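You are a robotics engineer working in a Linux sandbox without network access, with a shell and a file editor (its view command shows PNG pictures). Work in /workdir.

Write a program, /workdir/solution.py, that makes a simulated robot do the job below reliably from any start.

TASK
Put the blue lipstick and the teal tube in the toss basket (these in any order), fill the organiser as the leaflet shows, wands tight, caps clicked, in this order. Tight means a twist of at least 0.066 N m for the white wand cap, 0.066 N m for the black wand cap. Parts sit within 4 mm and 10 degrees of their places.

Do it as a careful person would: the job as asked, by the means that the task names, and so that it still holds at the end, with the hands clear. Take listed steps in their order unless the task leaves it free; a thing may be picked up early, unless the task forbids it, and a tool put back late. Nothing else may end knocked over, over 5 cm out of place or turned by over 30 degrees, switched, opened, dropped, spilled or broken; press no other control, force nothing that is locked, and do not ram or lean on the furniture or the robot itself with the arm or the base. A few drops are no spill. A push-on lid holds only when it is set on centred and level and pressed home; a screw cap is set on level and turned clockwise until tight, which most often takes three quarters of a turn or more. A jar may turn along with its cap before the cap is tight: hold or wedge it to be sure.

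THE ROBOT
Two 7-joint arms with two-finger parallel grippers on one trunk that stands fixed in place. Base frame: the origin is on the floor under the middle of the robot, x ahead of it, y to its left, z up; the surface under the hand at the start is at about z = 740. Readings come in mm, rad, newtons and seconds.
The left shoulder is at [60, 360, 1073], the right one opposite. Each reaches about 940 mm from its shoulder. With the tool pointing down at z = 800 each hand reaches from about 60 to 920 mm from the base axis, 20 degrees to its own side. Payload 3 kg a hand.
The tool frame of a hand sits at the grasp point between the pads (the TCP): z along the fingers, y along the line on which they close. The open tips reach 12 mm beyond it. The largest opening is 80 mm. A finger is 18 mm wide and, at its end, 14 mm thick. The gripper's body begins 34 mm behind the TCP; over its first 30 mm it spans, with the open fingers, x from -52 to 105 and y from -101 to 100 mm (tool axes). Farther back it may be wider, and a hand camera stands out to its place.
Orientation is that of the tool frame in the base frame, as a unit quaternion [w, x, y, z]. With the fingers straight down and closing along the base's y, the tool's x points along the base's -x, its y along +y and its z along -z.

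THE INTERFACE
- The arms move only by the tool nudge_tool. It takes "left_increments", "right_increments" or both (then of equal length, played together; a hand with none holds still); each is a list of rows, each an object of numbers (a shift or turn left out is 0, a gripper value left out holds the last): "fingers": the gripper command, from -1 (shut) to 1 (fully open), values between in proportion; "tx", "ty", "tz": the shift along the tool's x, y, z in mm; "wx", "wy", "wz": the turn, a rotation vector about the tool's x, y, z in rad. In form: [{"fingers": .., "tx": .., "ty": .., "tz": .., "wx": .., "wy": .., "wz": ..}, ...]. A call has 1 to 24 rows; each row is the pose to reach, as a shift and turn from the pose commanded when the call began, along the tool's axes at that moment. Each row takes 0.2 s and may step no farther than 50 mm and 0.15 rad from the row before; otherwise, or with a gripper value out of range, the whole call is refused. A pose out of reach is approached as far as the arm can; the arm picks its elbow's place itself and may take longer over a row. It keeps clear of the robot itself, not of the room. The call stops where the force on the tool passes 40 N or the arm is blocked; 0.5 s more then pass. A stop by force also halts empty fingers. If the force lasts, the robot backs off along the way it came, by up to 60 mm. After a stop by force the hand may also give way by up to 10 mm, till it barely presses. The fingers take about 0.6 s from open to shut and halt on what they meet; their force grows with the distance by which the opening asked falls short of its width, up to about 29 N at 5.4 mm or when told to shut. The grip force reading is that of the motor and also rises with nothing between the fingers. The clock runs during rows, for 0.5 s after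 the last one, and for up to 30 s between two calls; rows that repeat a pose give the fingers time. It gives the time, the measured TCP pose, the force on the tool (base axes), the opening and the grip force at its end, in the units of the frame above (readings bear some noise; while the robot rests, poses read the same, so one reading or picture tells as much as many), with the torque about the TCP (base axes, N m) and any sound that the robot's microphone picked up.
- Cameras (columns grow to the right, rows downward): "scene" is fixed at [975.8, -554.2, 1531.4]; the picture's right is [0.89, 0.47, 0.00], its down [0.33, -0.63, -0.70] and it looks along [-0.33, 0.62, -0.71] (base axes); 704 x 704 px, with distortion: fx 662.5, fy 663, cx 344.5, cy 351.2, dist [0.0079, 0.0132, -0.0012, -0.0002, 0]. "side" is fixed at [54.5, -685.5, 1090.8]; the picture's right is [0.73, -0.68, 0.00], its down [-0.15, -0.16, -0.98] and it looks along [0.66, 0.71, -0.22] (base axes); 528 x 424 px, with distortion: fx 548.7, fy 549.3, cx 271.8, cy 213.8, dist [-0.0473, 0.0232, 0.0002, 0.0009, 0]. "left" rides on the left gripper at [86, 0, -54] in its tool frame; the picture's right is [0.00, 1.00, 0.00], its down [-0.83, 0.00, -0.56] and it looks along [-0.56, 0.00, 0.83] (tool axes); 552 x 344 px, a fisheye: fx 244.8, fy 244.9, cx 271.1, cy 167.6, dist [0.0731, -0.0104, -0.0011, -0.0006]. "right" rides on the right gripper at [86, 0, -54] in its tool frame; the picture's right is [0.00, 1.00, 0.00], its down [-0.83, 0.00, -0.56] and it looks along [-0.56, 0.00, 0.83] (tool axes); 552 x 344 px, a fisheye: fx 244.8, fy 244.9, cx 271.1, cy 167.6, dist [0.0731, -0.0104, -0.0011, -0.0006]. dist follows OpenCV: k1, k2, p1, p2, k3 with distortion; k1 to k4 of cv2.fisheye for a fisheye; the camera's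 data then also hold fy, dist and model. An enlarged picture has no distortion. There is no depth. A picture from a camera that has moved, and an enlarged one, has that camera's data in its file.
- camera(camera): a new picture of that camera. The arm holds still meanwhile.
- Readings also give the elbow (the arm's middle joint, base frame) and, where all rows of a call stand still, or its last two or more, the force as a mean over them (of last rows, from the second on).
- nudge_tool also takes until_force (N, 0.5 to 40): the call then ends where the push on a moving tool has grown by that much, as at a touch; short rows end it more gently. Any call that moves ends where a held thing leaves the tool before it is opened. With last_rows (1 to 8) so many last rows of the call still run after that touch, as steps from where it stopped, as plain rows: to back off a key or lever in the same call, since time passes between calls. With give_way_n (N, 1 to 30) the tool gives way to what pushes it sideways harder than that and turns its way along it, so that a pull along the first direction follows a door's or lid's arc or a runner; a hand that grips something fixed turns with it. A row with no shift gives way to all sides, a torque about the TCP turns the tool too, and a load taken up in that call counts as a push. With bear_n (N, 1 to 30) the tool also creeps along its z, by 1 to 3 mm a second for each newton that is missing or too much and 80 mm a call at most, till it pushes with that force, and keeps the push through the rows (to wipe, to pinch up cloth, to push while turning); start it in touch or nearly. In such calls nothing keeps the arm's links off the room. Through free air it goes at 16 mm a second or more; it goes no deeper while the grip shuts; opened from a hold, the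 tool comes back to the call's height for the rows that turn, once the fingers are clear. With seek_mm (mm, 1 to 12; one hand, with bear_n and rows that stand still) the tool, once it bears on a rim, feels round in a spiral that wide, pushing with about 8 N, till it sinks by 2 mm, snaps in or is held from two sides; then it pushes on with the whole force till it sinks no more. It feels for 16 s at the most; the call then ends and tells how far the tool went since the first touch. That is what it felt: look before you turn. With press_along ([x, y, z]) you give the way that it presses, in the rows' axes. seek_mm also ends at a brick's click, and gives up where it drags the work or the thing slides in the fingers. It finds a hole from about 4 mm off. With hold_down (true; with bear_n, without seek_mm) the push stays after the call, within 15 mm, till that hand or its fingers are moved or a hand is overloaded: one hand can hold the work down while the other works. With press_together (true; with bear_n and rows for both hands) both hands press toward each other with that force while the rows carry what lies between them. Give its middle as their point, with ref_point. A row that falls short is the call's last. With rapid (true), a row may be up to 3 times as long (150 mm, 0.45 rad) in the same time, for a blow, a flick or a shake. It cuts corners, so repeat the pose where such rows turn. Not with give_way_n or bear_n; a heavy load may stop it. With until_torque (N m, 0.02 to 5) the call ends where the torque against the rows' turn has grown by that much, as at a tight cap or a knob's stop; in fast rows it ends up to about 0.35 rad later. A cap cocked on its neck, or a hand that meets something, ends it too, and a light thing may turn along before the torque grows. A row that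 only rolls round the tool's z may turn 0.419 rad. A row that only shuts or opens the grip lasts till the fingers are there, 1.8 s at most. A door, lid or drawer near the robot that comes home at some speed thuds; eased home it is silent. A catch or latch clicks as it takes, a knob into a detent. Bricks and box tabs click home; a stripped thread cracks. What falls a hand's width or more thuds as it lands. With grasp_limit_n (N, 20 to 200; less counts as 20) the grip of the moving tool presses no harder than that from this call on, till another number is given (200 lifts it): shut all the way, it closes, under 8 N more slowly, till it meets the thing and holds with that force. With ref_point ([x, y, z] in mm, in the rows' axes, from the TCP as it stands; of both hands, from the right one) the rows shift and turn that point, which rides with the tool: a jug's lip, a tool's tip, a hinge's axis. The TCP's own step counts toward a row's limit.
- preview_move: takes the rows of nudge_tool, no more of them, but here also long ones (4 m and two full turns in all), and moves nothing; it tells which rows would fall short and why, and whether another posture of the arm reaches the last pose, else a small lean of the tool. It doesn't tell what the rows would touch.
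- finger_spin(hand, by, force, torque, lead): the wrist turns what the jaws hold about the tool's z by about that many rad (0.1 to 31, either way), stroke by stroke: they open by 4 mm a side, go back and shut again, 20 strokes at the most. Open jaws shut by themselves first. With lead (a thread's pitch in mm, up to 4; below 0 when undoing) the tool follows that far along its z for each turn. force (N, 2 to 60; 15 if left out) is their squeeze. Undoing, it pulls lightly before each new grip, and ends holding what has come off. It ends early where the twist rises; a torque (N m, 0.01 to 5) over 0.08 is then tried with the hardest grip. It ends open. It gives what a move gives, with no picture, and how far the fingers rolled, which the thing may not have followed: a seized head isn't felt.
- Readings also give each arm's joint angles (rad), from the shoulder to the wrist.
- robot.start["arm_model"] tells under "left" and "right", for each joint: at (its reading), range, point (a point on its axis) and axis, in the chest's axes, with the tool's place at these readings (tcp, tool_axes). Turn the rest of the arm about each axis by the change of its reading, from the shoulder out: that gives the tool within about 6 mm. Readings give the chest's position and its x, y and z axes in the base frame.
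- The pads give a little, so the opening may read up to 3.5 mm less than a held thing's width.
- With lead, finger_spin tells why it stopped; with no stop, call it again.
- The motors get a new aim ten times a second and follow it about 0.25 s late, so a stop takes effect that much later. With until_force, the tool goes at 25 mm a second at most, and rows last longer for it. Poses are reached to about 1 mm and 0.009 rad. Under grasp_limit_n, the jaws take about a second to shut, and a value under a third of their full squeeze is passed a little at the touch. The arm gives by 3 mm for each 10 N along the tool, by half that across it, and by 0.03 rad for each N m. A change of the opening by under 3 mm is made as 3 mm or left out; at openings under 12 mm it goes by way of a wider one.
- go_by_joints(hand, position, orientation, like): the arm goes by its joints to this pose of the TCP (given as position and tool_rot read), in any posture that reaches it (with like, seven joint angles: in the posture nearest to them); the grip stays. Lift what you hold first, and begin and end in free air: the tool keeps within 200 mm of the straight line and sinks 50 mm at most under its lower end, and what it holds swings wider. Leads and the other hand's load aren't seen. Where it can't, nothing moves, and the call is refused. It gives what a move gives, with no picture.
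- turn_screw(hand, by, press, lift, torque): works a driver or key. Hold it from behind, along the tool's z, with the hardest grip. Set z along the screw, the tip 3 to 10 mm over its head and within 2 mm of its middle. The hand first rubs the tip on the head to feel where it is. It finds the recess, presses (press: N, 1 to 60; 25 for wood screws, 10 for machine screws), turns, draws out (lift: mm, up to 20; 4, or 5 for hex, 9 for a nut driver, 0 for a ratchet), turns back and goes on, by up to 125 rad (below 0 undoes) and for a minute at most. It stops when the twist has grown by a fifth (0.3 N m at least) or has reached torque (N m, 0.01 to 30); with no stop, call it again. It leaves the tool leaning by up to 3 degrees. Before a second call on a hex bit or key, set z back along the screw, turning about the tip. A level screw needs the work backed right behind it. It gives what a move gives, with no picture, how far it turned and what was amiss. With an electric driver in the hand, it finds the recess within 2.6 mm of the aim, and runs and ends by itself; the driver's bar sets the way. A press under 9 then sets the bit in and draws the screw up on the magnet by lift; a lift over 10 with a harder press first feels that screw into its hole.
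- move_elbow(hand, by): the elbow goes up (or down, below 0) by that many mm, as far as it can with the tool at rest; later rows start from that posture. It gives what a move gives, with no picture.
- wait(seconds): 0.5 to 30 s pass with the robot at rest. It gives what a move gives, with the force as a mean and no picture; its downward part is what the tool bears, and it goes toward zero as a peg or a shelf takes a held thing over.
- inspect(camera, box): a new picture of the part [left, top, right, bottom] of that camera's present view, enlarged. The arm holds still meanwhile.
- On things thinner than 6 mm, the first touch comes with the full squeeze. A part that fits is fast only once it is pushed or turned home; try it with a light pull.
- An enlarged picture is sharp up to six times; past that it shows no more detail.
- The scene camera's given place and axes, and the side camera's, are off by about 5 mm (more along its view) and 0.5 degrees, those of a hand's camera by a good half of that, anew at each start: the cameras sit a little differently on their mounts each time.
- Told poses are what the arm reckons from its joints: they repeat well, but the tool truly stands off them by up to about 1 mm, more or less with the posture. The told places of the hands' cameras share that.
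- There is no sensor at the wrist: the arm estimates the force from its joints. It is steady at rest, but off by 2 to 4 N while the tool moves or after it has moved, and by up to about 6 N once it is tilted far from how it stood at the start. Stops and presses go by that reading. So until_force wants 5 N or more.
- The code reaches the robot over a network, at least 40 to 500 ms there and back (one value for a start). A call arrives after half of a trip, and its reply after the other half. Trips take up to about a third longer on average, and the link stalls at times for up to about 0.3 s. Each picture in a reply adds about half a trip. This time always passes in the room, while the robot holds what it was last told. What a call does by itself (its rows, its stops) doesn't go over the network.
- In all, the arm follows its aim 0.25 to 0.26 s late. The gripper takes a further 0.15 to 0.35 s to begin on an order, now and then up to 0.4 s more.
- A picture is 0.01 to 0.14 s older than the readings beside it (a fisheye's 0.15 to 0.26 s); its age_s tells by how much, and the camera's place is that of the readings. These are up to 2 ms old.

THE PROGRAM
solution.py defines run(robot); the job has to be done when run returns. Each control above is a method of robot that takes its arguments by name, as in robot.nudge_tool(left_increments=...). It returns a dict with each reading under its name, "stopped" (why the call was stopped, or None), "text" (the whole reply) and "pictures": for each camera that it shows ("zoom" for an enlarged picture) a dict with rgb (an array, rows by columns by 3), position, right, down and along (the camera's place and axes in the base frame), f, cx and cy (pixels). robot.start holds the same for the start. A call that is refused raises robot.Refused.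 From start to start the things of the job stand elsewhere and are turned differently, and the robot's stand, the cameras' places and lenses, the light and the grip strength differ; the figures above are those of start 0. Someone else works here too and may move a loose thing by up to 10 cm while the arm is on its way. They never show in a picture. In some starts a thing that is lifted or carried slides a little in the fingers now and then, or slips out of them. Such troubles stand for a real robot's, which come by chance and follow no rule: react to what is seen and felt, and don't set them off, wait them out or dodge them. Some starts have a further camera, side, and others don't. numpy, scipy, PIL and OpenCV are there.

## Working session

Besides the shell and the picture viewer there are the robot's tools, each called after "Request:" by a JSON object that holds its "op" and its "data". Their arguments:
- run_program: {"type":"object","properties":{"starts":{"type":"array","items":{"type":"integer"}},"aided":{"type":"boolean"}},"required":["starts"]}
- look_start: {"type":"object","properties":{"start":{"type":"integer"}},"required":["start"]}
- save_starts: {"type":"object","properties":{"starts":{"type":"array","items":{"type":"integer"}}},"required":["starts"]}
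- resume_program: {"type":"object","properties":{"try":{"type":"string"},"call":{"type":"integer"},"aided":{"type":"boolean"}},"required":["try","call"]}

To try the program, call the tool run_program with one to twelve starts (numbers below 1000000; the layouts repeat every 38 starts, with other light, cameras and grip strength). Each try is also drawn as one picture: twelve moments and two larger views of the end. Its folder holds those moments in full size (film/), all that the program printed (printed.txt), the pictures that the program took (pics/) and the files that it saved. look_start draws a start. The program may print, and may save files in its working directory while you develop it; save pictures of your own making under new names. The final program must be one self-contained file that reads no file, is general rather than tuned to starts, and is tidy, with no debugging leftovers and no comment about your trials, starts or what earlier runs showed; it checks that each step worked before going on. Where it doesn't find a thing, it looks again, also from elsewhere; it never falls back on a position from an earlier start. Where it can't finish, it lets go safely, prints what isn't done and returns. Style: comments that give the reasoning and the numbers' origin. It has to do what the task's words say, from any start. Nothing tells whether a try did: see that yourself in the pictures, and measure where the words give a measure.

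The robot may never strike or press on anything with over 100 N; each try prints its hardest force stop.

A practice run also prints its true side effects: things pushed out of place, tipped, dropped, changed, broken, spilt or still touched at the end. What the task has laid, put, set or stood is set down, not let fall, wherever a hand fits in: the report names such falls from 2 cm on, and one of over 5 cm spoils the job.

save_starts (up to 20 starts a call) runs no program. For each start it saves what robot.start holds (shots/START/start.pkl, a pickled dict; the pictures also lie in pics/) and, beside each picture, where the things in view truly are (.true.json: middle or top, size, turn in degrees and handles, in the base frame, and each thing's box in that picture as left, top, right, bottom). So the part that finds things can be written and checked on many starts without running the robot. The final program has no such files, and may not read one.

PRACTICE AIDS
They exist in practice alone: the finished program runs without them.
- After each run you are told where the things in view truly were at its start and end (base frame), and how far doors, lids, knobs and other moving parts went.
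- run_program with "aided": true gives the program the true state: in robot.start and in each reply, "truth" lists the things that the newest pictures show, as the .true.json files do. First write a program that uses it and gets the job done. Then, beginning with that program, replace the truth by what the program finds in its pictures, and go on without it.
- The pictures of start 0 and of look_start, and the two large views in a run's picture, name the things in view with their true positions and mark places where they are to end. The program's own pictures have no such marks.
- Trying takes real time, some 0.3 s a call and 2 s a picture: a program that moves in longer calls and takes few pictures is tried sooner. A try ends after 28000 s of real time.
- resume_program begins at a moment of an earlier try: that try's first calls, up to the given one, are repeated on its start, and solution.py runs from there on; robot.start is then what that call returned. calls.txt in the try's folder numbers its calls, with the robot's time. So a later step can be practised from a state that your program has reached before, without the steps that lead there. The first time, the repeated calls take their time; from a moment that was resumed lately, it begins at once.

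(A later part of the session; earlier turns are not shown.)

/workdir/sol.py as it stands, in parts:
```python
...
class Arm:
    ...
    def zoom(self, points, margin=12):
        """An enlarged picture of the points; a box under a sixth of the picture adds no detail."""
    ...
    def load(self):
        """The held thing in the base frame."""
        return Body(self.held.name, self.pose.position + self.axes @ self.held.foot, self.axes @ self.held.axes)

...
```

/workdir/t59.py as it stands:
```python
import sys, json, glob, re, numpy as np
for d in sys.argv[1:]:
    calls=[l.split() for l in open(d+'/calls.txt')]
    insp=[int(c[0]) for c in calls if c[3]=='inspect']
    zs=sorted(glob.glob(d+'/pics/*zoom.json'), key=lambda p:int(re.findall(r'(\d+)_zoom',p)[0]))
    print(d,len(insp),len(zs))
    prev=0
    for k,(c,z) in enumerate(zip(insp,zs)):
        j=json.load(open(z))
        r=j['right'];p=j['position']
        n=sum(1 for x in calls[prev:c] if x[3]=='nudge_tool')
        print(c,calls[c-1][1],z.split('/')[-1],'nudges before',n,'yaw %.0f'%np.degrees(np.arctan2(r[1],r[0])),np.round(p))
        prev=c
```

Request:
{"op": "run_program", "data": {"starts": [235,236,237,238,239,240]}}

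```text
start 235: the program ran to its end; ended at 1758 s after 920 calls; force stops 0; side effects: none; picture: runs/047_start235/film.png
truly, at the start (base frame, mm): blue lipstick middle [635.0, 146.0, 770.0], turned -84.0 degrees; toss basket top [708.0, -165.0, 742.0], turned -90.0 degrees; teal tube middle [691.0, 416.0, 781.0], turned -97.0 degrees; marble organiser middle [803.0, 186.0, 755.0], turned 4.0 degrees; gold satin lipstick middle [590.0, 137.0, 774.0], turned 96.0 degrees; black satin lipstick middle [744.0, 364.0, 774.0], turned 58.0 degrees; red satin lipstick middle [662.0, 44.0, 774.0], turned -70.0 degrees; green satin lipstick middle [758.0, 88.0, 778.0], turned -170.0 degrees; pink lip cream middle [604.0, -138.0, 773.0], turned -125.0 degrees; orange lip cream middle [761.0, 19.0, 789.0], turned -94.0 degrees; purple lip cream middle [866.0, -24.0, 773.0], turned 1.0 degrees; brown lip cream middle [645.0, -21.0, 789.0], turned -95.0 degrees; gold lipstick cap middle [707.0, 470.0, 762.0], turned 172.0 degrees; black lipstick cap middle [880.0, 519.0, 762.0], turned -93.0 degrees; red lipstick cap middle [618.0, 564.0, 762.0], turned 114.0 degrees; white wand cap middle [816.0, -19.0, 795.0], turned -89.0 degrees
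truly, at the end (base frame, mm): blue lipstick middle [710.0, -139.0, 772.0], turned -168.0 degrees; toss basket top [708.0, -165.0, 742.0], turned -90.0 degrees; teal tube middle [709.0, -185.0, 783.0], turned -51.0 degrees; marble organiser middle [761.0, 188.0, 755.0], turned 8.0 degrees; gold satin lipstick middle [704.0, 161.0, 784.0], turned 74.0 degrees; black satin lipstick middle [744.0, 166.0, 784.0], turned 77.0 degrees; red satin lipstick middle [784.0, 172.0, 784.0], turned -33.0 degrees; green satin lipstick middle [823.0, 176.0, 788.0], turned 174.0 degrees; pink lip cream middle [697.0, 205.0, 783.0], turned -84.0 degrees; orange lip cream middle [737.0, 210.0, 799.0], turned -172.0 degrees; purple lip cream middle [777.0, 216.0, 783.0], turned -174.0 degrees; brown lip cream middle [818.0, 222.0, 799.0], turned 9.0 degrees; gold lipstick cap middle [704.0, 161.0, 804.0], turned 142.0 degrees; black lipstick cap middle [744.0, 166.0, 804.0], turned -3.0 degrees; red lipstick cap middle [784.0, 172.0, 804.0], turned 99.0 degrees; white wand cap middle [697.0, 205.0, 805.0], turned 95.0 degrees
Looking again: the teal tube slipped out of the fingers.
All is in its place.

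start 236: the program ran to its end; ended at 2036 s after 957 calls; force stops 0; side effects: none; picture: runs/047_start236/film.png
truly, at the start (base frame, mm): blue lipstick middle [861.0, 424.0, 770.0], turned 113.0 degrees; toss basket top [760.0, -189.0, 742.0], turned 23.0 degrees; teal tube middle [686.0, 422.0, 781.0], turned -80.0 degrees; marble organiser middle [702.0, 230.0, 755.0], turned -145.0 degrees; gold satin lipstick middle [515.0, 338.0, 774.0], turned -107.0 degrees; black satin lipstick middle [567.0, 91.0, 774.0], turned 157.0 degrees; red satin lipstick middle [779.0, 101.0, 774.0], turned 58.0 degrees; green satin lipstick middle [756.0, 399.0, 778.0], turned -157.0 degrees; pink lip cream middle [568.0, 177.0, 773.0], turned -110.0 degrees; orange lip cream middle [752.0, -8.0, 789.0], turned -97.0 degrees; purple lip cream middle [838.0, 218.0, 773.0], turned 45.0 degrees; brown lip cream middle [735.0, 28.0, 789.0], turned -88.0 degrees; gold lipstick cap middle [859.0, 355.0, 762.0], turned -19.0 degrees; black lipstick cap middle [879.0, -42.0, 762.0], turned -73.0 degrees; red lipstick cap middle [664.0, 352.0, 762.0], turned 76.0 degrees; white wand cap middle [818.0, -43.0, 795.0], turned -90.0 degrees
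truly, at the end (base frame, mm): blue lipstick middle [784.0, -178.0, 772.0], turned -42.0 degrees; toss basket top [760.0, -189.0, 742.0], turned 23.0 degrees; teal tube middle [738.0, -199.0, 783.0], turned -34.0 degrees; marble organiser middle [702.0, 230.0, 755.0], turned -145.0 degrees; gold satin lipstick middle [740.0, 281.0, 784.0], turned -82.0 degrees; black satin lipstick middle [706.0, 259.0, 784.0], turned -159.0 degrees; red satin lipstick middle [674.0, 236.0, 784.0], turned -32.0 degrees; green satin lipstick middle [641.0, 212.0, 788.0], turned -140.0 degrees; pink lip cream middle [766.0, 243.0, 783.0], turned -56.0 degrees; orange lip cream middle [733.0, 219.0, 799.0], turned -54.0 degrees; purple lip cream middle [701.0, 198.0, 783.0], turned 125.0 degrees; brown lip cream middle [669.0, 173.0, 799.0], turned -55.0 degrees; gold lipstick cap middle [740.0, 281.0, 804.0], turned -74.0 degrees; black lipstick cap middle [706.0, 259.0, 804.0], turned -117.0 degrees; red lipstick cap middle [674.0, 236.0, 804.0], turned 25.0 degrees; white wand cap middle [766.0, 243.0, 805.0], turned 125.0 degrees
Looking again: the orange lip cream stays 19 mm above its place.
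Looking again: the orange lip cream is not seen where it was.
All is in its place.

start 237: the program ran to its end; ended at 1738 s after 965 calls; force stops 0; side effects: none; picture: runs/047_start237/film.png
truly, at the start (base frame, mm): blue lipstick middle [577.0, 231.0, 770.0], turned 176.0 degrees; toss basket top [608.0, -265.0, 742.0], turned -90.0 degrees; teal tube middle [734.0, 360.0, 781.0], turned -95.0 degrees; marble organiser middle [685.0, 61.0, 755.0], turned -83.0 degrees; gold satin lipstick middle [752.0, 424.0, 774.0], turned -81.0 degrees; black satin lipstick middle [692.0, 191.0, 774.0], turned -24.0 degrees; red satin lipstick middle [625.0, 282.0, 774.0], turned 160.0 degrees; green satin lipstick middle [501.0, 128.0, 778.0], turned 51.0 degrees; pink lip cream middle [776.0, -162.0, 773.0], turned -132.0 degrees; orange lip cream middle [701.0, -63.0, 789.0], turned -77.0 degrees; purple lip cream middle [768.0, -110.0, 773.0], turned 66.0 degrees; brown lip cream middle [536.0, -46.0, 789.0], turned -103.0 degrees; gold lipstick cap middle [589.0, 93.0, 762.0], turned -119.0 degrees; black lipstick cap middle [531.0, 323.0, 762.0], turned -79.0 degrees; red lipstick cap middle [576.0, 153.0, 762.0], turned -163.0 degrees; white wand cap middle [713.0, -122.0, 795.0], turned -89.0 degrees
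truly, at the end (base frame, mm): blue lipstick middle [608.0, -241.0, 772.0], turned 74.0 degrees; toss basket top [608.0, -265.0, 742.0], turned -90.0 degrees; teal tube middle [607.0, -290.0, 783.0], turned -134.0 degrees; marble organiser middle [685.0, 61.0, 755.0], turned -83.0 degrees; gold satin lipstick middle [657.0, 118.0, 784.0], turned -165.0 degrees; black satin lipstick middle [662.0, 78.0, 784.0], turned 72.0 degrees; red satin lipstick middle [667.0, 39.0, 784.0], turned -67.0 degrees; green satin lipstick middle [671.0, 0.0, 788.0], turned -59.0 degrees; pink lip cream middle [704.0, 124.0, 783.0], turned 95.0 degrees; orange lip cream middle [708.0, 83.0, 799.0], turned -83.0 degrees; purple lip cream middle [713.0, 45.0, 783.0], turned -83.0 degrees; brown lip cream middle [718.0, 4.0, 799.0], turned -83.0 degrees; gold lipstick cap middle [657.0, 118.0, 804.0], turned -96.0 degrees; black lipstick cap middle [662.0, 78.0, 804.0], turned -29.0 degrees; red lipstick cap middle [667.0, 39.0, 804.0], turned 88.0 degrees; white wand cap middle [704.0, 124.0, 805.0], turned 95.0 degrees
Looking again: the pink lip cream slipped out of the fingers.
All is in its place.

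start 238: the program ran to its end; ended at 1513 s after 803 calls; force stops 0; side effects: none; picture: runs/047_start238/film.png
truly, at the start (base frame, mm): blue lipstick middle [729.0, 288.0, 770.0], turned -57.0 degrees; toss basket top [788.0, -182.0, 742.0], turned 168.0 degrees; teal tube middle [825.0, 337.0, 781.0], turned -37.0 degrees; marble organiser middle [600.0, 122.0, 755.0], turned 171.0 degrees; gold satin lipstick middle [452.0, 245.0, 774.0], turned 81.0 degrees; black satin lipstick middle [801.0, 173.0, 774.0], turned 54.0 degrees; red satin lipstick middle [823.0, 224.0, 774.0], turned -144.0 degrees; green satin lipstick middle [769.0, 468.0, 778.0], turned -179.0 degrees; pink lip cream middle [520.0, -109.0, 773.0], turned 147.0 degrees; orange lip cream middle [600.0, 29.0, 789.0], turned -66.0 degrees; purple lip cream middle [844.0, 172.0, 773.0], turned 88.0 degrees; brown lip cream middle [588.0, -23.0, 789.0], turned -81.0 degrees; gold lipstick cap middle [619.0, 283.0, 762.0], turned -105.0 degrees; black lipstick cap middle [746.0, 170.0, 762.0], turned -176.0 degrees; red lipstick cap middle [503.0, 315.0, 762.0], turned 19.0 degrees; white wand cap middle [754.0, -35.0, 795.0], turned -104.0 degrees
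truly, at the end (base frame, mm): blue lipstick middle [765.0, -176.0, 772.0], turned -36.0 degrees; toss basket top [788.0, -182.0, 742.0], turned 168.0 degrees; teal tube middle [811.0, -185.0, 783.0], turned -179.0 degrees; marble organiser middle [601.0, 122.0, 755.0], turned 171.0 degrees; gold satin lipstick middle [663.0, 133.0, 784.0], turned 177.0 degrees; black satin lipstick middle [624.0, 139.0, 784.0], turned -45.0 degrees; red satin lipstick middle [585.0, 144.0, 784.0], turned -178.0 degrees; green satin lipstick middle [545.0, 152.0, 788.0], turned 144.0 degrees; pink lip cream middle [656.0, 87.0, 783.0], turned 169.0 degrees; orange lip cream middle [616.0, 93.0, 799.0], turned -99.0 degrees; purple lip cream middle [577.0, 100.0, 783.0], turned 80.0 degrees; brown lip cream middle [538.0, 106.0, 799.0], turned -10.0 degrees; gold lipstick cap middle [663.0, 133.0, 804.0], turned -96.0 degrees; black lipstick cap middle [624.0, 139.0, 804.0], turned -169.0 degrees; red lipstick cap middle [585.0, 144.0, 804.0], turned 14.0 degrees; white wand cap middle [656.0, 87.0, 805.0], turned 170.0 degrees
All is in its place.

start 239: the program ran to its end; ended at 1498 s after 742 calls; force stops 0; side effects: none; picture: runs/047_start239/film.png
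truly, at the start (base frame, mm): blue lipstick middle [759.0, 287.0, 770.0], turned 94.0 degrees; toss basket top [679.0, -236.0, 742.0], turned 19.0 degrees; teal tube middle [673.0, 390.0, 781.0], turned -53.0 degrees; marble organiser middle [542.0, 52.0, 755.0], turned -39.0 degrees; gold satin lipstick middle [622.0, 215.0, 774.0], turned 180.0 degrees; black satin lipstick middle [679.0, 254.0, 774.0], turned -168.0 degrees; red satin lipstick middle [548.0, 227.0, 774.0], turned -92.0 degrees; green satin lipstick middle [686.0, 178.0, 778.0], turned -122.0 degrees; pink lip cream middle [757.0, -84.0, 773.0], turned 51.0 degrees; orange lip cream middle [697.0, 11.0, 789.0], turned -60.0 degrees; purple lip cream middle [763.0, -12.0, 773.0], turned 126.0 degrees; brown lip cream middle [567.0, -152.0, 789.0], turned -97.0 degrees; gold lipstick cap middle [770.0, 79.0, 762.0], turned -150.0 degrees; black lipstick cap middle [764.0, 376.0, 762.0], turned 91.0 degrees; red lipstick cap middle [399.0, 145.0, 762.0], turned 128.0 degrees; white wand cap middle [685.0, -52.0, 795.0], turned -88.0 degrees
truly, at the end (base frame, mm): blue lipstick middle [702.0, -229.0, 772.0], turned -57.0 degrees; toss basket top [679.0, -236.0, 742.0], turned 19.0 degrees; teal tube middle [657.0, -243.0, 783.0], turned 151.0 degrees; marble organiser middle [542.0, 52.0, 755.0], turned -39.0 degrees; gold satin lipstick middle [483.0, 73.0, 784.0], turned 174.0 degrees; black satin lipstick middle [514.0, 50.0, 784.0], turned 27.0 degrees; red satin lipstick middle [545.0, 23.0, 784.0], turned -113.0 degrees; green satin lipstick middle [576.0, -1.0, 788.0], turned -149.0 degrees; pink lip cream middle [512.0, 110.0, 783.0], turned -39.0 degrees; orange lip cream middle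 [543.0, 84.0, 799.0], turned -39.0 degrees; purple lip cream middle [574.0, 59.0, 783.0], turned -131.0 degrees; brown lip cream middle [604.0, 34.0, 799.0], turned -39.0 degrees; gold lipstick cap middle [483.0, 73.0, 804.0], turned -129.0 degrees; black lipstick cap middle [514.0, 50.0, 804.0], turned 57.0 degrees; red lipstick cap middle [545.0, 23.0, 804.0], turned 110.0 degrees; white wand cap middle [512.0, 110.0, 805.0], turned 141.0 degrees
All is in its place.

start 240: the program ran to its end; ended at 1667 s after 856 calls; force stops 0; side effects: none; picture: runs/047_start240/film.png
truly, at the start (base frame, mm): blue lipstick middle [525.0, 503.0, 770.0], turned 72.0 degrees; toss basket top [668.0, -121.0, 742.0], turned 177.0 degrees; teal tube middle [627.0, 352.0, 781.0], turned -100.0 degrees; marble organiser middle [515.0, 178.0, 755.0], turned 61.0 degrees; gold satin lipstick middle [603.0, 399.0, 774.0], turned 40.0 degrees; black satin lipstick middle [675.0, 272.0, 774.0], turned -155.0 degrees; red satin lipstick middle [670.0, 347.0, 774.0], turned 13.0 degrees; green satin lipstick middle [717.0, 132.0, 778.0], turned 124.0 degrees; pink lip cream middle [462.0, 14.0, 773.0], turned -105.0 degrees; orange lip cream middle [529.0, 37.0, 789.0], turned -77.0 degrees; purple lip cream middle [675.0, 123.0, 773.0], turned -119.0 degrees; brown lip cream middle [631.0, 86.0, 789.0], turned -86.0 degrees; gold lipstick cap middle [772.0, 279.0, 762.0], turned 166.0 degrees; black lipstick cap middle [472.0, 401.0, 762.0], turned -71.0 degrees; red lipstick cap middle [697.0, 209.0, 762.0], turned -175.0 degrees; white wand cap middle [704.0, 57.0, 795.0], turned -82.0 degrees
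truly, at the end (base frame, mm): blue lipstick middle [693.0, -124.0, 772.0], turned 6.0 degrees; toss basket top [668.0, -121.0, 742.0], turned 177.0 degrees; teal tube middle [644.0, -118.0, 783.0], turned -48.0 degrees; marble organiser middle [515.0, 178.0, 755.0], turned 61.0 degrees; gold satin lipstick middle [504.0, 116.0, 784.0], turned 86.0 degrees; black satin lipstick middle [523.0, 151.0, 784.0], turned -112.0 degrees; red satin lipstick middle [542.0, 187.0, 784.0], turned -84.0 degrees; green satin lipstick middle [562.0, 221.0, 788.0], turned -147.0 degrees; pink lip cream middle [464.0, 137.0, 783.0], turned -120.0 degrees; orange lip cream middle [483.0, 173.0, 799.0], turned -118.0 degrees; purple lip cream middle [502.0, 208.0, 783.0], turned -119.0 degrees; brown lip cream middle [521.0, 242.0, 799.0], turned -119.0 degrees; gold lipstick cap middle [504.0, 116.0, 804.0], turned 138.0 degrees; black lipstick cap middle [523.0, 151.0, 804.0], turned -64.0 degrees; red lipstick cap middle [542.0, 187.0, 804.0], turned 162.0 degrees; white wand cap middle [464.0, 137.0, 805.0], turned 61.0 degrees
Looking again: the blue lipstick slipped out of the fingers.
All is in its place.
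```

```bash
cd /workdir && for s in 235 236 237 238 239 240; do echo "== $s"; timeout 200 python t59.py runs/047_start$s 2>&1 | tail -14; cat runs/047_start$s/printed.txt; done
```

```text
== 235
783 1550.5 843_zoom.json nudges before 2 yaw 36 [662. 530. 876.]
791 1562.7 851_zoom.json nudges before 5 yaw 8 [694. 234. 972.]
794 1567.2 854_zoom.json nudges before 1 yaw 8 [693. 233. 936.]
841 1625.2 901_zoom.json nudges before 44 yaw 8 [693. 234. 923.]
844 1633.6 905_zoom.json nudges before 1 yaw 120 [753. 442. 911.]
850 1649.2 911_zoom.json nudges before 3 yaw -72 [938. 537. 889.]
858 1662.0 919_zoom.json nudges before 5 yaw 18 [724. 225. 988.]
862 1667.8 923_zoom.json nudges before 1 yaw 18 [724. 224. 950.]
881 1693.5 942_zoom.json nudges before 17 yaw 18 [725. 223. 935.]
884 1700.2 945_zoom.json nudges before 1 yaw 60 [543. 607. 942.]
889 1706.9 950_zoom.json nudges before 2 yaw 63 [540. 601. 863.]
897 1719.5 959_zoom.json nudges before 5 yaw 48 [719. 228. 961.]
900 1724.0 962_zoom.json nudges before 1 yaw 48 [720. 229. 925.]
916 1747.8 978_zoom.json nudges before 13 yaw 48 [719. 229. 895.]
Looking again: the teal tube slipped out of the fingers.
All is in its place.
== 236
861 1823.3 925_zoom.json nudges before 13 yaw 35 [684. 360. 884.]
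865 1843.7 929_zoom.json nudges before 2 yaw 150 [ 783. -211.  885.]
870 1865.1 934_zoom.json nudges before 3 yaw -77 [926. -34. 899.]
882 1892.9 946_zoom.json nudges before 9 yaw 165 [458. -96. 903.]
885 1899.4 950_zoom.json nudges before 1 yaw -180 [ 471. -138.  945.]
890 1913.9 955_zoom.json nudges before 3 yaw 3 [464.  35. 863.]
898 1928.6 963_zoom.json nudges before 5 yaw 75 [622. 280. 962.]
901 1934.4 966_zoom.json nudges before 1 yaw 75 [622. 281. 923.]
920 1965.4 985_zoom.json nudges before 17 yaw 75 [624. 281. 908.]
923 1972.1 988_zoom.json nudges before 1 yaw 30 [619. 426. 945.]
927 1979.8 992_zoom.json nudges before 2 yaw 45 [603. 413. 862.]
935 1993.6 1000_zoom.json nudges before 5 yaw -5 [680. 321. 961.]
938 1999.1 1003_zoom.json nudges before 1 yaw -5 [681. 320. 922.]
953 2024.8 1019_zoom.json nudges before 13 yaw -5 [681. 321. 906.]
Looking again: the orange lip cream stays 19 mm above its place.
Looking again: the orange lip cream is not seen where it was.
All is in its place.
== 237
842 1566.1 903_zoom.json nudges before 2 yaw 63 [509. 135. 855.]
850 1576.3 911_zoom.json nudges before 5 yaw 86 [559. 126. 949.]
853 1580.7 914_zoom.json nudges before 1 yaw 87 [568. 124. 912.]
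869 1601.4 931_zoom.json nudges before 13 yaw 87 [567. 124. 900.]
872 1608.6 934_zoom.json nudges before 1 yaw 30 [489. 400. 943.]
876 1616.1 938_zoom.json nudges before 2 yaw 45 [470. 385. 862.]
884 1626.7 946_zoom.json nudges before 5 yaw 97 [578.  70. 962.]
888 1632.1 950_zoom.json nudges before 1 yaw 97 [578.  69. 925.]
928 1676.1 990_zoom.json nudges before 38 yaw 97 [581.  70. 909.]
931 1683.5 994_zoom.json nudges before 1 yaw 30 [532. 229. 943.]
935 1691.6 998_zoom.json nudges before 2 yaw 63 [498. 194. 863.]
943 1703.8 1006_zoom.json nudges before 5 yaw -44 [725. 101. 961.]
946 1707.9 1009_zoom.json nudges before 1 yaw -44 [728. 101. 924.]
961 1727.8 1024_zoom.json nudges before 13 yaw -44 [727. 101. 908.]
Looking again: the pink lip cream slipped out of the fingers.
All is in its place.
== 238
663 1295.4 721_zoom.json nudges before 2 yaw -18 [648. 369. 854.]
671 1307.5 729_zoom.json nudges before 5 yaw -9 [678. 228. 950.]
674 1312.8 732_zoom.json nudges before 1 yaw -9 [676. 221. 913.]
699 1348.3 758_zoom.json nudges before 22 yaw -9 [677. 221. 901.]
702 1355.4 761_zoom.json nudges before 1 yaw 30 [704. 244. 943.]
706 1364.7 765_zoom.json nudges before 2 yaw -18 [774. 252. 863.]
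714 1376.5 773_zoom.json nudges before 5 yaw -9 [639. 223. 962.]
718 1382.9 777_zoom.json nudges before 1 yaw -9 [638. 224. 924.]
759 1438.0 819_zoom.json nudges before 39 yaw -9 [638. 223. 909.]
762 1445.3 822_zoom.json nudges before 1 yaw 30 [460. 388. 943.]
766 1452.6 826_zoom.json nudges before 2 yaw 36 [454. 384. 862.]
774 1464.7 834_zoom.json nudges before 5 yaw 31 [541. 217. 962.]
778 1471.3 838_zoom.json nudges before 1 yaw 31 [541. 217. 924.]
799 1502.8 860_zoom.json nudges before 18 yaw 31 [541. 216. 908.]
All is in its place.
== 239
644 1316.4 703_zoom.json nudges before 2 yaw -63 [827. 108. 889.]
652 1330.0 711_zoom.json nudges before 5 yaw -39 [523. 123. 985.]
656 1336.5 715_zoom.json nudges before 1 yaw -39 [522. 121. 948.]
671 1360.6 731_zoom.json nudges before 13 yaw -40 [524. 122. 934.]
674 1369.7 734_zoom.json nudges before 1 yaw 60 [689. 418. 945.]
678 1378.5 738_zoom.json nudges before 2 yaw 45 [704. 438. 862.]
686 1392.5 746_zoom.json nudges before 5 yaw 11 [496. 136. 960.]
689 1397.6 749_zoom.json nudges before 1 yaw 11 [499. 134. 924.]
704 1422.0 765_zoom.json nudges before 13 yaw 11 [497. 134. 908.]
707 1429.3 768_zoom.json nudges before 1 yaw 0 [399. 230. 944.]
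712 1444.6 773_zoom.json nudges before 3 yaw -162 [425.  64. 863.]
720 1457.4 781_zoom.json nudges before 5 yaw -179 [546. -62. 963.]
723 1462.9 784_zoom.json nudges before 1 yaw -179 [545. -61. 926.]
738 1487.7 799_zoom.json nudges before 13 yaw -179 [545. -62. 908.]
All is in its place.
== 240
746 1488.4 805_zoom.json nudges before 2 yaw 90 [685. 279. 862.]
754 1500.7 813_zoom.json nudges before 5 yaw 61 [430. 157. 956.]
757 1505.3 816_zoom.json nudges before 1 yaw 61 [428. 157. 918.]
773 1528.7 832_zoom.json nudges before 13 yaw 61 [429. 158. 905.]
776 1535.9 835_zoom.json nudges before 1 yaw 60 [396. 442. 945.]
780 1543.1 839_zoom.json nudges before 2 yaw 54 [403. 451. 862.]
788 1555.0 847_zoom.json nudges before 5 yaw 61 [449. 192. 961.]
791 1559.8 850_zoom.json nudges before 1 yaw 61 [447. 192. 922.]
807 1583.1 867_zoom.json nudges before 13 yaw 61 [447. 192. 906.]
813 1601.8 873_zoom.json nudges before 3 yaw 30 [653. 282. 944.]
818 1609.5 878_zoom.json nudges before 2 yaw 36 [646. 278. 862.]
826 1621.0 886_zoom.json nudges before 5 yaw 11 [525. 269. 961.]
829 1625.8 889_zoom.json nudges before 1 yaw 12 [526. 268. 924.]
852 1657.1 913_zoom.json nudges before 21 yaw 12 [525. 269. 907.]
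Looking again: the blue lipstick slipped out of the fingers.
All is in its place.
```

View /workdir/runs/047_start236/film.png

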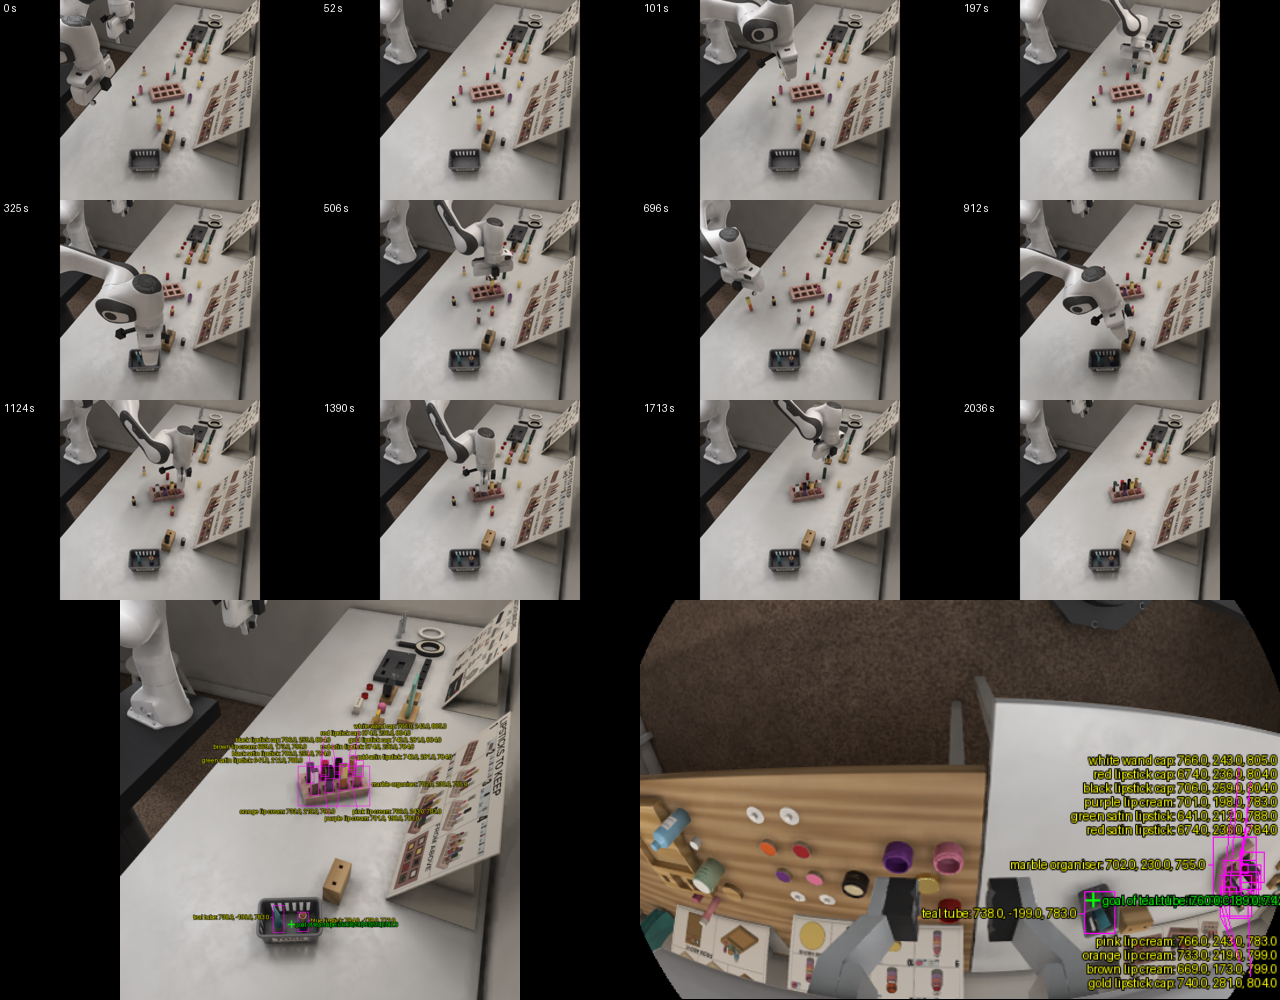

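```bash
cd /workdir && cat t59.py; ls runs/047_start236 | head; ls runs/047_start236/film
```

```text
import sys, json, glob, re, numpy as np
for d in sys.argv[1:]:
    calls=[l.split() for l in open(d+'/calls.txt')]
    insp=[int(c[0]) for c in calls if c[3]=='inspect']
    zs=sorted(glob.glob(d+'/pics/*zoom.json'), key=lambda p:int(re.findall(r'(\d+)_zoom',p)[0]))
    print(d,len(insp),len(zs))
    prev=0
    for k,(c,z) in enumerate(zip(insp,zs)):
        j=json.load(open(z))
        r=j['right'];p=j['position']
        n=sum(1 for x in calls[prev:c] if x[3]=='nudge_tool')
        print(c,calls[c-1][1],z.split('/')[-1],'nudges before',n,'yaw %.0f'%np.degrees(np.arctan2(r[1],r[0])),np.round(p))
        prev=c
calls.txt
film
film.png
pics
printed.txt
solution.py
00_0s.png
01_52s.png
02_101s.png
03_197s.png
04_325s.png
05_506s.png
06_696s.png
07_912s.png
08_1124s.png
09_1390s.png
10_1713s.png
11_2036s.png
```

```bash
cd /workdir && grep -n "def screw\|def tighten\|def .*wand\|PRY\|TIGHT" solution.py | head -30; for d in runs/046_start229 runs/047_start235 runs/047_start236 runs/047_start237 runs/047_start238 runs/047_start239 runs/047_start240; do echo "== $d"; timeout 200 python t59.py $d 2>&1 | awk '$6>=30'; done
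```

```text
120:def wand(colour, tip):
780:def wand_in(stand, name):
2087:    def tighten(self, name):
== runs/046_start229
== runs/047_start235
841 1625.2 901_zoom.json nudges before 44 yaw 8 [693. 234. 923.]
== runs/047_start236
254 554.0 295_zoom.json nudges before 60 yaw -35 [521.  76. 912.]
== runs/047_start237
928 1676.1 990_zoom.json nudges before 38 yaw 97 [581.  70. 909.]
== runs/047_start238
759 1438.0 819_zoom.json nudges before 39 yaw -9 [638. 223. 909.]
== runs/047_start239
== runs/047_start240
```

```bash
cd /workdir && python - <<'E'
import glob,re
from PIL import Image, ImageDraw
ims=[]
for s in range(235,241):
    d=f'runs/047_start{s}'
    z=sorted(glob.glob(d+'/pics/*zoom.png'), key=lambda p:int(re.findall(r'(\d+)_zoom',p)[0]))
    print(s,len(z),z[-3:])
    im=Image.open(z[-1]).convert('RGB'); im.thumbnail((520,520))
    ImageDraw.Draw(im).text((5,5),str(s),fill=(255,255,0))
    ims.append(im)
W=max(i.width for i in ims);H=max(i.height for i in ims)
o=Image.new('RGB',(3*W,2*H))
for k,i in enumerate(ims):o.paste(i,((k%3)*W,(k//3)*H))
o.save('end_047.png')
E
```

```text
235 124 ['runs/047_start235/pics/959_zoom.png', 'runs/047_start235/pics/962_zoom.png', 'runs/047_start235/pics/978_zoom.png']
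236 119 ['runs/047_start236/pics/1000_zoom.png', 'runs/047_start236/pics/1003_zoom.png', 'runs/047_start236/pics/1019_zoom.png']
237 126 ['runs/047_start237/pics/1006_zoom.png', 'runs/047_start237/pics/1009_zoom.png', 'runs/047_start237/pics/1024_zoom.png']
238 103 ['runs/047_start238/pics/834_zoom.png', 'runs/047_start238/pics/838_zoom.png', 'runs/047_start238/pics/860_zoom.png']
239 100 ['runs/047_start239/pics/781_zoom.png', 'runs/047_start239/pics/784_zoom.png', 'runs/047_start239/pics/799_zoom.png']
240 112 ['runs/047_start240/pics/886_zoom.png', 'runs/047_start240/pics/889_zoom.png', 'runs/047_start240/pics/913_zoom.png']
```

View /workdir/end_047.png

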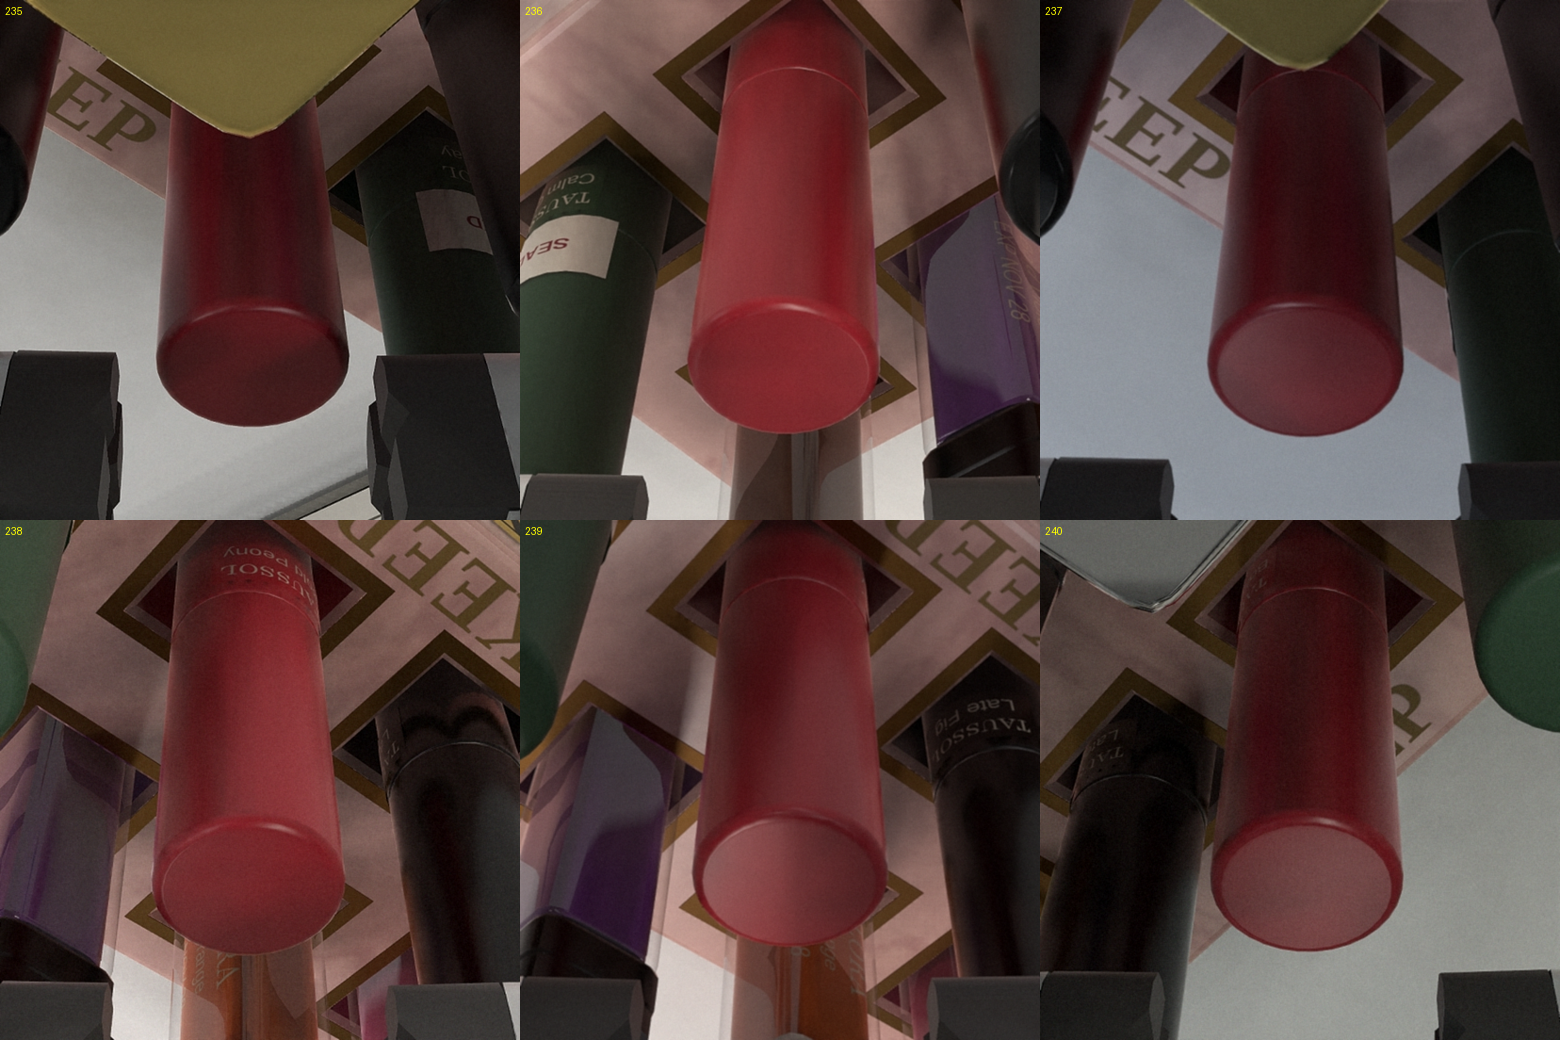

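```bash
cd /workdir && sed -n 2020,2197p solution.py; python t59.py runs/047_start239 | sed -n 55,90p
```

```text
            with contextlib.suppress(Trouble):
                return self.examine(arm.zoom(body.skin, 15), load.name, 3)
        self.check(load.name)

    def check(self, name):
        """Makes sure that the thing is where it is believed to be, and forgets it if not."""
        try:
            if self.room.bases.get(name) != 'basket':
                return self.locate(name, 16 if self.things[name].lying else 3)  # it may have rolled
            if not self.in_basket(name, 1):
                raise Trouble(f'the {name} is not seen in the basket')
        except Trouble:
            self.room.forget(name)
            raise

    # ------------------------------------------------------------------------- fastening
    def click(self, arm):
        """Presses a cap home. Its catch takes under 24 N; 40 N would stop the arm."""
        for force in (20, 28):
            if not arm.clicked:
                arm.slide(-14 * Z, 1.5, until_force=force)
        if not arm.clicked:
            raise Trouble(f'the {arm.held.name} did not click')
        self.fastened.add(arm.held.name)

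    def press(self, name):
        """For a cap that came to sit on its lipstick without a click."""
        plan = self.room.best_grip(self.things[name], self.room.goal(name, CAPS[name]))
        self.grip(name, plan)
        plan.arm.clicked = False
        self.click(plan.arm)
        self.release(plan.arm, self.seat)

    def stroke(self, arm, sweep):
        """Turns the held cap clockwise by up to `sweep`, and tells whether it came tight. The bottle
        turns along until its cell stops it, so it is turned back square afterwards.
        The twist read is off by up to 0.3 N m, so it only serves to end a step early. The proof is
        that the square cap pries the jaws apart: 20 N on flats 13 mm wide hold over 0.25 N m."""
        start, foot, gap = arm.pose, arm.load().foot, arm.gap

        def turned():
            return start.yaw - arm.pose.yaw

        def lag():
            """Of the cap behind the hand: a square of 19 grows a mm wider for every 6 degrees."""
            return 6 * max(arm.gap - gap, 0)

        def roll(to, **options):
            angles = np.linspace(turned(), to, int(abs(to - turned()) / 3) + 3)
            poses = [holding(arm.held, foot - PITCH * angle / 360 * Z, start.yaw - angle) for angle in angles]
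            return arm.relative(poses[0], poses[1:], **options)['stopped']

        arm.slide(-0.7 * Z, 1)  # a light push, so that the thread takes
        for _ in range(30):
            if roll(min(turned() + 20, sweep), until_torque=0.3) and lag() < 5:
                roll(min(turned() + 8, sweep))
            if lag() >= 5:
                square = turned() - lag() - PLAY
                for _ in range(3):  # on the way back the jaws may shut flat on the cap again, or stay askew
                    if turned() - lag() > square + 2:
                        roll(square + lag())
                arm.hold(arm.load().moved(rotation=turn(Z, lag())))
                return True
            if turned() > sweep - 2:
                break
        return False

    def tighten(self, name):
        """The thread takes a turn and a half. A stop well before that is tried with a new grip."""
        stops = 0
        while self.turned[name] < 1100:
            plan, sweep = self.room.best_stroke(self.things[name], self.active)
            self.grip(name, plan, KINDS[name].width + REGRIP, force=20)
            arm, yaw = plan.arm, plan.arm.pose.yaw
            stops = stops + 1 if self.stroke(arm, sweep) else 0
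            self.turned[name] += max(yaw - arm.pose.yaw, 20)
            self.release(arm, self.seat._replace(foot=self.seat.foot - PITCH * min(self.turned[name] / 360, 1.5) * Z))
            if stops > (self.turned[name] < 510):
                return self.fastened.add(name)
        raise Trouble(f'the {name} turns without coming tight')

    # ------------------------------------------------------------------------- the whole
    def prepare(self):
        """Drags the organiser nearer, once, if the hands could hardly work where it stands, and
        sets aside what they could hardly get at later."""
        if not self.dragged and self.room.organiser_is_awkward():
            self.clear_way('organiser', lambda room: room.best_hook()[0].cost)
            if self.room.best_hook()[0].arm:
                self.drag_organiser()
        for name in self.room.hemmed_in():
            self.clear_way(name, lambda room: room.aside(name)[1].cost)
            self.move(name, self.room.aside)

    def bring(self, name):
        for _ in range(5):
            if name not in self.things:
                raise Trouble(f'the {name} is not found')
            if self.room.bases.get(name) == BASES[name]:
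                break
            self.clear_way(name, lambda room: room.route(name)[1].cost)
            if self.things[name].lying and self.room.route(name)[1].cost == math.inf:
                self.clear_way(name, lambda room: room.best_push(name)[0].cost)
                self.push(name)
            self.move(name, self.room.route)
        else:
            raise Trouble(f'the {name} does not get to its place')
        if name in WANDS and name not in self.fastened:
            self.tighten(name)
        if name in CAPS and name not in self.fastened:
            self.press(name)

    def clear_hand(self):
        """Leaves the hand empty and above everything. A thing that has reached its place stays
        there, since it may be fast already; any other is set down."""
        arm = self.active
        with contextlib.suppress(Trouble):  # it may turn out here that the hand is empty
            arm.settle()
        if not arm.held:
            arm.set_gap(max(arm.gap + RELEASE, 24))
            return arm.rise_to(TABLE + 200)
        if self.seat:
            return self.release(arm, self.seat)
        arm.rise_to(TABLE + 200)
        name = arm.held.name
        goals = [self.room.resting_place(name)] + [self.room.free_spot(name, yaw) for yaw in range(180, -180, -30)]
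        self.put(arm, min(goals, key=lambda goal: self.room.best_place(arm, arm.held, goal).cost + goal.lean / 10))

    def persist(self, step, *name):
        """Tries a step until the same has gone wrong four times, and tells whether it worked."""
        troubles = []
        while len(troubles) < 12 and all(troubles.count(text) < 4 for text in troubles):
            try:
                if self.unsure:
                    near = self.active.pose.position
                    self.clear_hand()
                    self.look_around(near)
                self.unsure = False
                step(*name)
                return True
            except self.failures as trouble:
                print(f'Looking again: {trouble}.')
                troubles.append(str(trouble))
                if isinstance(trouble, Blocked):
                    self.active.snags.append(self.active.pose)
                self.unsure = True
        return False

    def work(self):
        """The steps have an order, so the first that can't be done ends the work."""
        self.persist(self.prepare)
        for name in ORDER:
            if not self.persist(self.bring, name):
                break
            self.done.append(name)

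    def withdraw(self):
        """Leaves both hands empty and at home. What can't be put anywhere else is set down
        straight below the hand, by touch."""
        arm = self.active
        with contextlib.suppress(*self.failures):
            self.clear_hand()
        with contextlib.suppress(*self.failures):
            if arm.held:
                arm.slide((TABLE - 10 - arm.load().foot[2]) * Z, 10, until_force=TOUCH)
                arm.held = None
                self.clear_hand()
            for arm in self.arms:
                self.park(arm)


def run(robot):
    job = Job(robot)
    try:
        job.work()
    finally:
        job.withdraw()
        missing = [name for name in ORDER if name not in job.done]
        print(f"Not done: {', '.join(missing)}." if missing else 'All is in its place.')
401 839.8 451_zoom.json nudges before 2 yaw -174 [ 694. -181.  918.]
409 853.8 460_zoom.json nudges before 5 yaw -129 [ 642.    4. 1000.]
412 860.3 463_zoom.json nudges before 1 yaw -129 [640.   6. 961.]
425 882.5 476_zoom.json nudges before 10 yaw -129 [640.   5. 935.]
429 887.7 481_zoom.json nudges before 2 yaw -130 [640.   4. 932.]
448 925.8 500_zoom.json nudges before 15 yaw 50 [509. 115. 933.]
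453 937.5 506_zoom.json nudges before 3 yaw -130 [639.   6. 930.]
471 973.9 524_zoom.json nudges before 15 yaw 50 [509. 115. 931.]
476 985.6 530_zoom.json nudges before 3 yaw -130 [639.   5. 928.]
495 1025.3 549_zoom.json nudges before 15 yaw 50 [509. 115. 931.]
500 1037.1 555_zoom.json nudges before 3 yaw -129 [640.   6. 928.]
513 1061.8 568_zoom.json nudges before 9 yaw -150 [616. -15. 930.]
517 1074.2 572_zoom.json nudges before 2 yaw 30 [579. 289. 944.]
521 1083.5 576_zoom.json nudges before 2 yaw -54 [674. 252. 912.]
529 1097.2 585_zoom.json nudges before 5 yaw -60 [537. 107. 998.]
532 1104.8 588_zoom.json nudges before 1 yaw -59 [538. 106. 912.]
544 1123.1 600_zoom.json nudges before 10 yaw -59 [538. 107. 925.]
547 1131.5 603_zoom.json nudges before 1 yaw 30 [636. 328. 944.]
551 1141.9 607_zoom.json nudges before 2 yaw 126 [629. 218. 913.]
560 1160.0 617_zoom.json nudges before 6 yaw -40 [ 553.   97. 1003.]
564 1169.1 621_zoom.json nudges before 1 yaw -39 [553.  97. 918.]
576 1187.4 633_zoom.json nudges before 10 yaw -39 [553.  98. 925.]
579 1195.6 636_zoom.json nudges before 1 yaw 30 [505. 300. 945.]
583 1204.6 640_zoom.json nudges before 2 yaw -9 [558. 289. 912.]
592 1219.5 650_zoom.json nudges before 5 yaw -29 [ 576.   79. 1003.]
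595 1227.1 653_zoom.json nudges before 1 yaw -30 [576.  78. 919.]
607 1245.5 665_zoom.json nudges before 10 yaw -30 [576.  79. 926.]
610 1252.8 668_zoom.json nudges before 1 yaw 30 [641. 253. 944.]
614 1260.4 672_zoom.json nudges before 2 yaw 18 [663. 250. 909.]
622 1273.6 680_zoom.json nudges before 5 yaw -9 [ 589.   73. 1003.]
625 1281.0 684_zoom.json nudges before 1 yaw -10 [588.  73. 917.]
637 1299.0 696_zoom.json nudges before 10 yaw -9 [588.  73. 922.]
640 1306.0 699_zoom.json nudges before 1 yaw 30 [696. 206. 910.]
644 1316.4 703_zoom.json nudges before 2 yaw -63 [827. 108. 889.]
652 1330.0 711_zoom.json nudges before 5 yaw -39 [523. 123. 985.]
656 1336.5 715_zoom.json nudges before 1 yaw -39 [522. 121. 948.]
```

```bash
cd /workdir && cat > t60.py <<'E'
import sys, json, glob, re, numpy as np
# rows of the turning phase: camera height 920..940 with a few (pre-grip) or many (stroke) nudges before
for d in sys.argv[1:]:
    calls=[l.split() for l in open(d+'/calls.txt')]
    insp=[int(c[0]) for c in calls if c[3]=='inspect']
    zs=sorted(glob.glob(d+'/pics/*zoom.json'), key=lambda p:int(re.findall(r'(\d+)_zoom',p)[0]))
    rows=[];prev=0
    for c,z in zip(insp,zs):
        j=json.load(open(z)); r=j['right'];p=np.array(j['position'])
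        yaw=np.degrees(np.arctan2(r[1],r[0]))
        a=np.array(j['along']); h=a[:2]/max(np.linalg.norm(a[:2]),1e-6)
        n=sum(1 for x in calls[prev:c] if x[3]=='nudge_tool')
        tcp=p[:2]+86*np.array([-r[1],r[0]])*(1 if np.dot(h,[-r[1],r[0]])>0 else -1)
        rows.append((c,n,yaw,p[2],tcp)); prev=c
    runs=[];cur=[]
    for (c0,n0,y0,z0,t0),(c1,n1,y1,z1,t1) in zip(rows,rows[1:]):
        if 915<z0<945 and 915<z1<945 and np.linalg.norm(t0-t1)<8 and n1>=7:
            if cur and np.linalg.norm(cur[-1][2]-t1)>12: runs.append(cur);cur=[]
            cur.append((round((y0-y1+20)%360-20),n1,t1))
    runs.append(cur)
    print(d)
    for r in runs:
        if len(r)>=2: print('   at',np.round(r[0][2]),[(a,n) for a,n,_ in r],'sum',sum(a for a,_,_ in r))
E
python t60.py runs/046_start2{29,30,31,32,33,34} runs/047_start2{35,36,37,38,39,40}; cat runs/046_start2*/printed.txt
```

```text
runs/046_start229
   at [695. 114.] [(179, 15), (181, 15), (183, 15), (30, 10)] sum 573
   at [763.  79.] [(181, 16), (178, 17), (179, 15), (4, 11)] sum 542
runs/046_start230
   at [599.   0.] [(0, 10), (179, 17), (176, 15), (180, 15), (13, 11)] sum 548
   at [545.  35.] [(0, 10), (180, 15), (180, 15), (180, 16), (2, 11)] sum 542
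runs/046_start231
   at [660. -78.] [(180, 17), (180, 17), (180, 17), (4, 12)] sum 544
   at [580. -76.] [(180, 15), (180, 15), (180, 16), (3, 12)] sum 543
runs/046_start232
   at [697.  77.] [(89, 11), (90, 11), (91, 11), (90, 11), (14, 10)] sum 374
   at [690.  -6.] [(90, 11), (89, 11), (88, 11), (90, 11), (91, 11), (90, 11), (6, 11)] sum 544
runs/046_start233
   at [782.  31.] [(180, 15), (180, 15), (90, 15)] sum 450
   at [702.  23.] [(180, 15), (180, 15), (179, 15), (6, 11)] sum 545
runs/046_start234
   at [619. 116.] [(178, 15), (181, 15), (179, 15), (4, 11)] sum 542
   at [690. 126.] [(0, 10), (179, 15), (180, 15), (179, 15), (5, 11)] sum 543
runs/047_start235
   at [696. 205.] [(185, 15), (182, 15), (179, 17), (31, 10)] sum 577
   at [776. 217.] [(179, 16), (181, 17), (180, 15), (25, 10)] sum 565
runs/047_start236
   at [765. 244.] [(181, 15), (179, 15), (180, 15), (4, 12)] sum 544
   at [701. 198.] [(179, 15), (182, 15), (182, 15), (3, 11)] sum 546
runs/047_start237
   at [702. 132.] [(0, 10), (90, 11), (89, 11), (89, 11), (96, 11), (89, 11), (90, 11), (27, 10)] sum 570
   at [711.  43.] [(181, 15), (179, 15), (93, 15)] sum 453
runs/047_start238
   at [659.  88.] [(180, 15), (181, 15), (181, 15), (4, 11)] sum 546
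   at [580.  99.] [(180, 15), (177, 15), (180, 15), (5, 11)] sum 542
runs/047_start239
   at [514. 110.] [(181, 15), (178, 15), (178, 15), (4, 11)] sum 541
   at [575.  60.] [(180, 15), (180, 15), (180, 15), (21, 9)] sum 561
runs/047_start240
   at [463. 138.] [(177, 15), (180, 15), (177, 15), (6, 11)] sum 540
   at [503. 208.] [(179, 15), (179, 15), (179, 15), (2, 11)] sum 539
All is in its place.
All is in its place.
All is in its place.
All is in its place.
All is in its place.
All is in its place.
```

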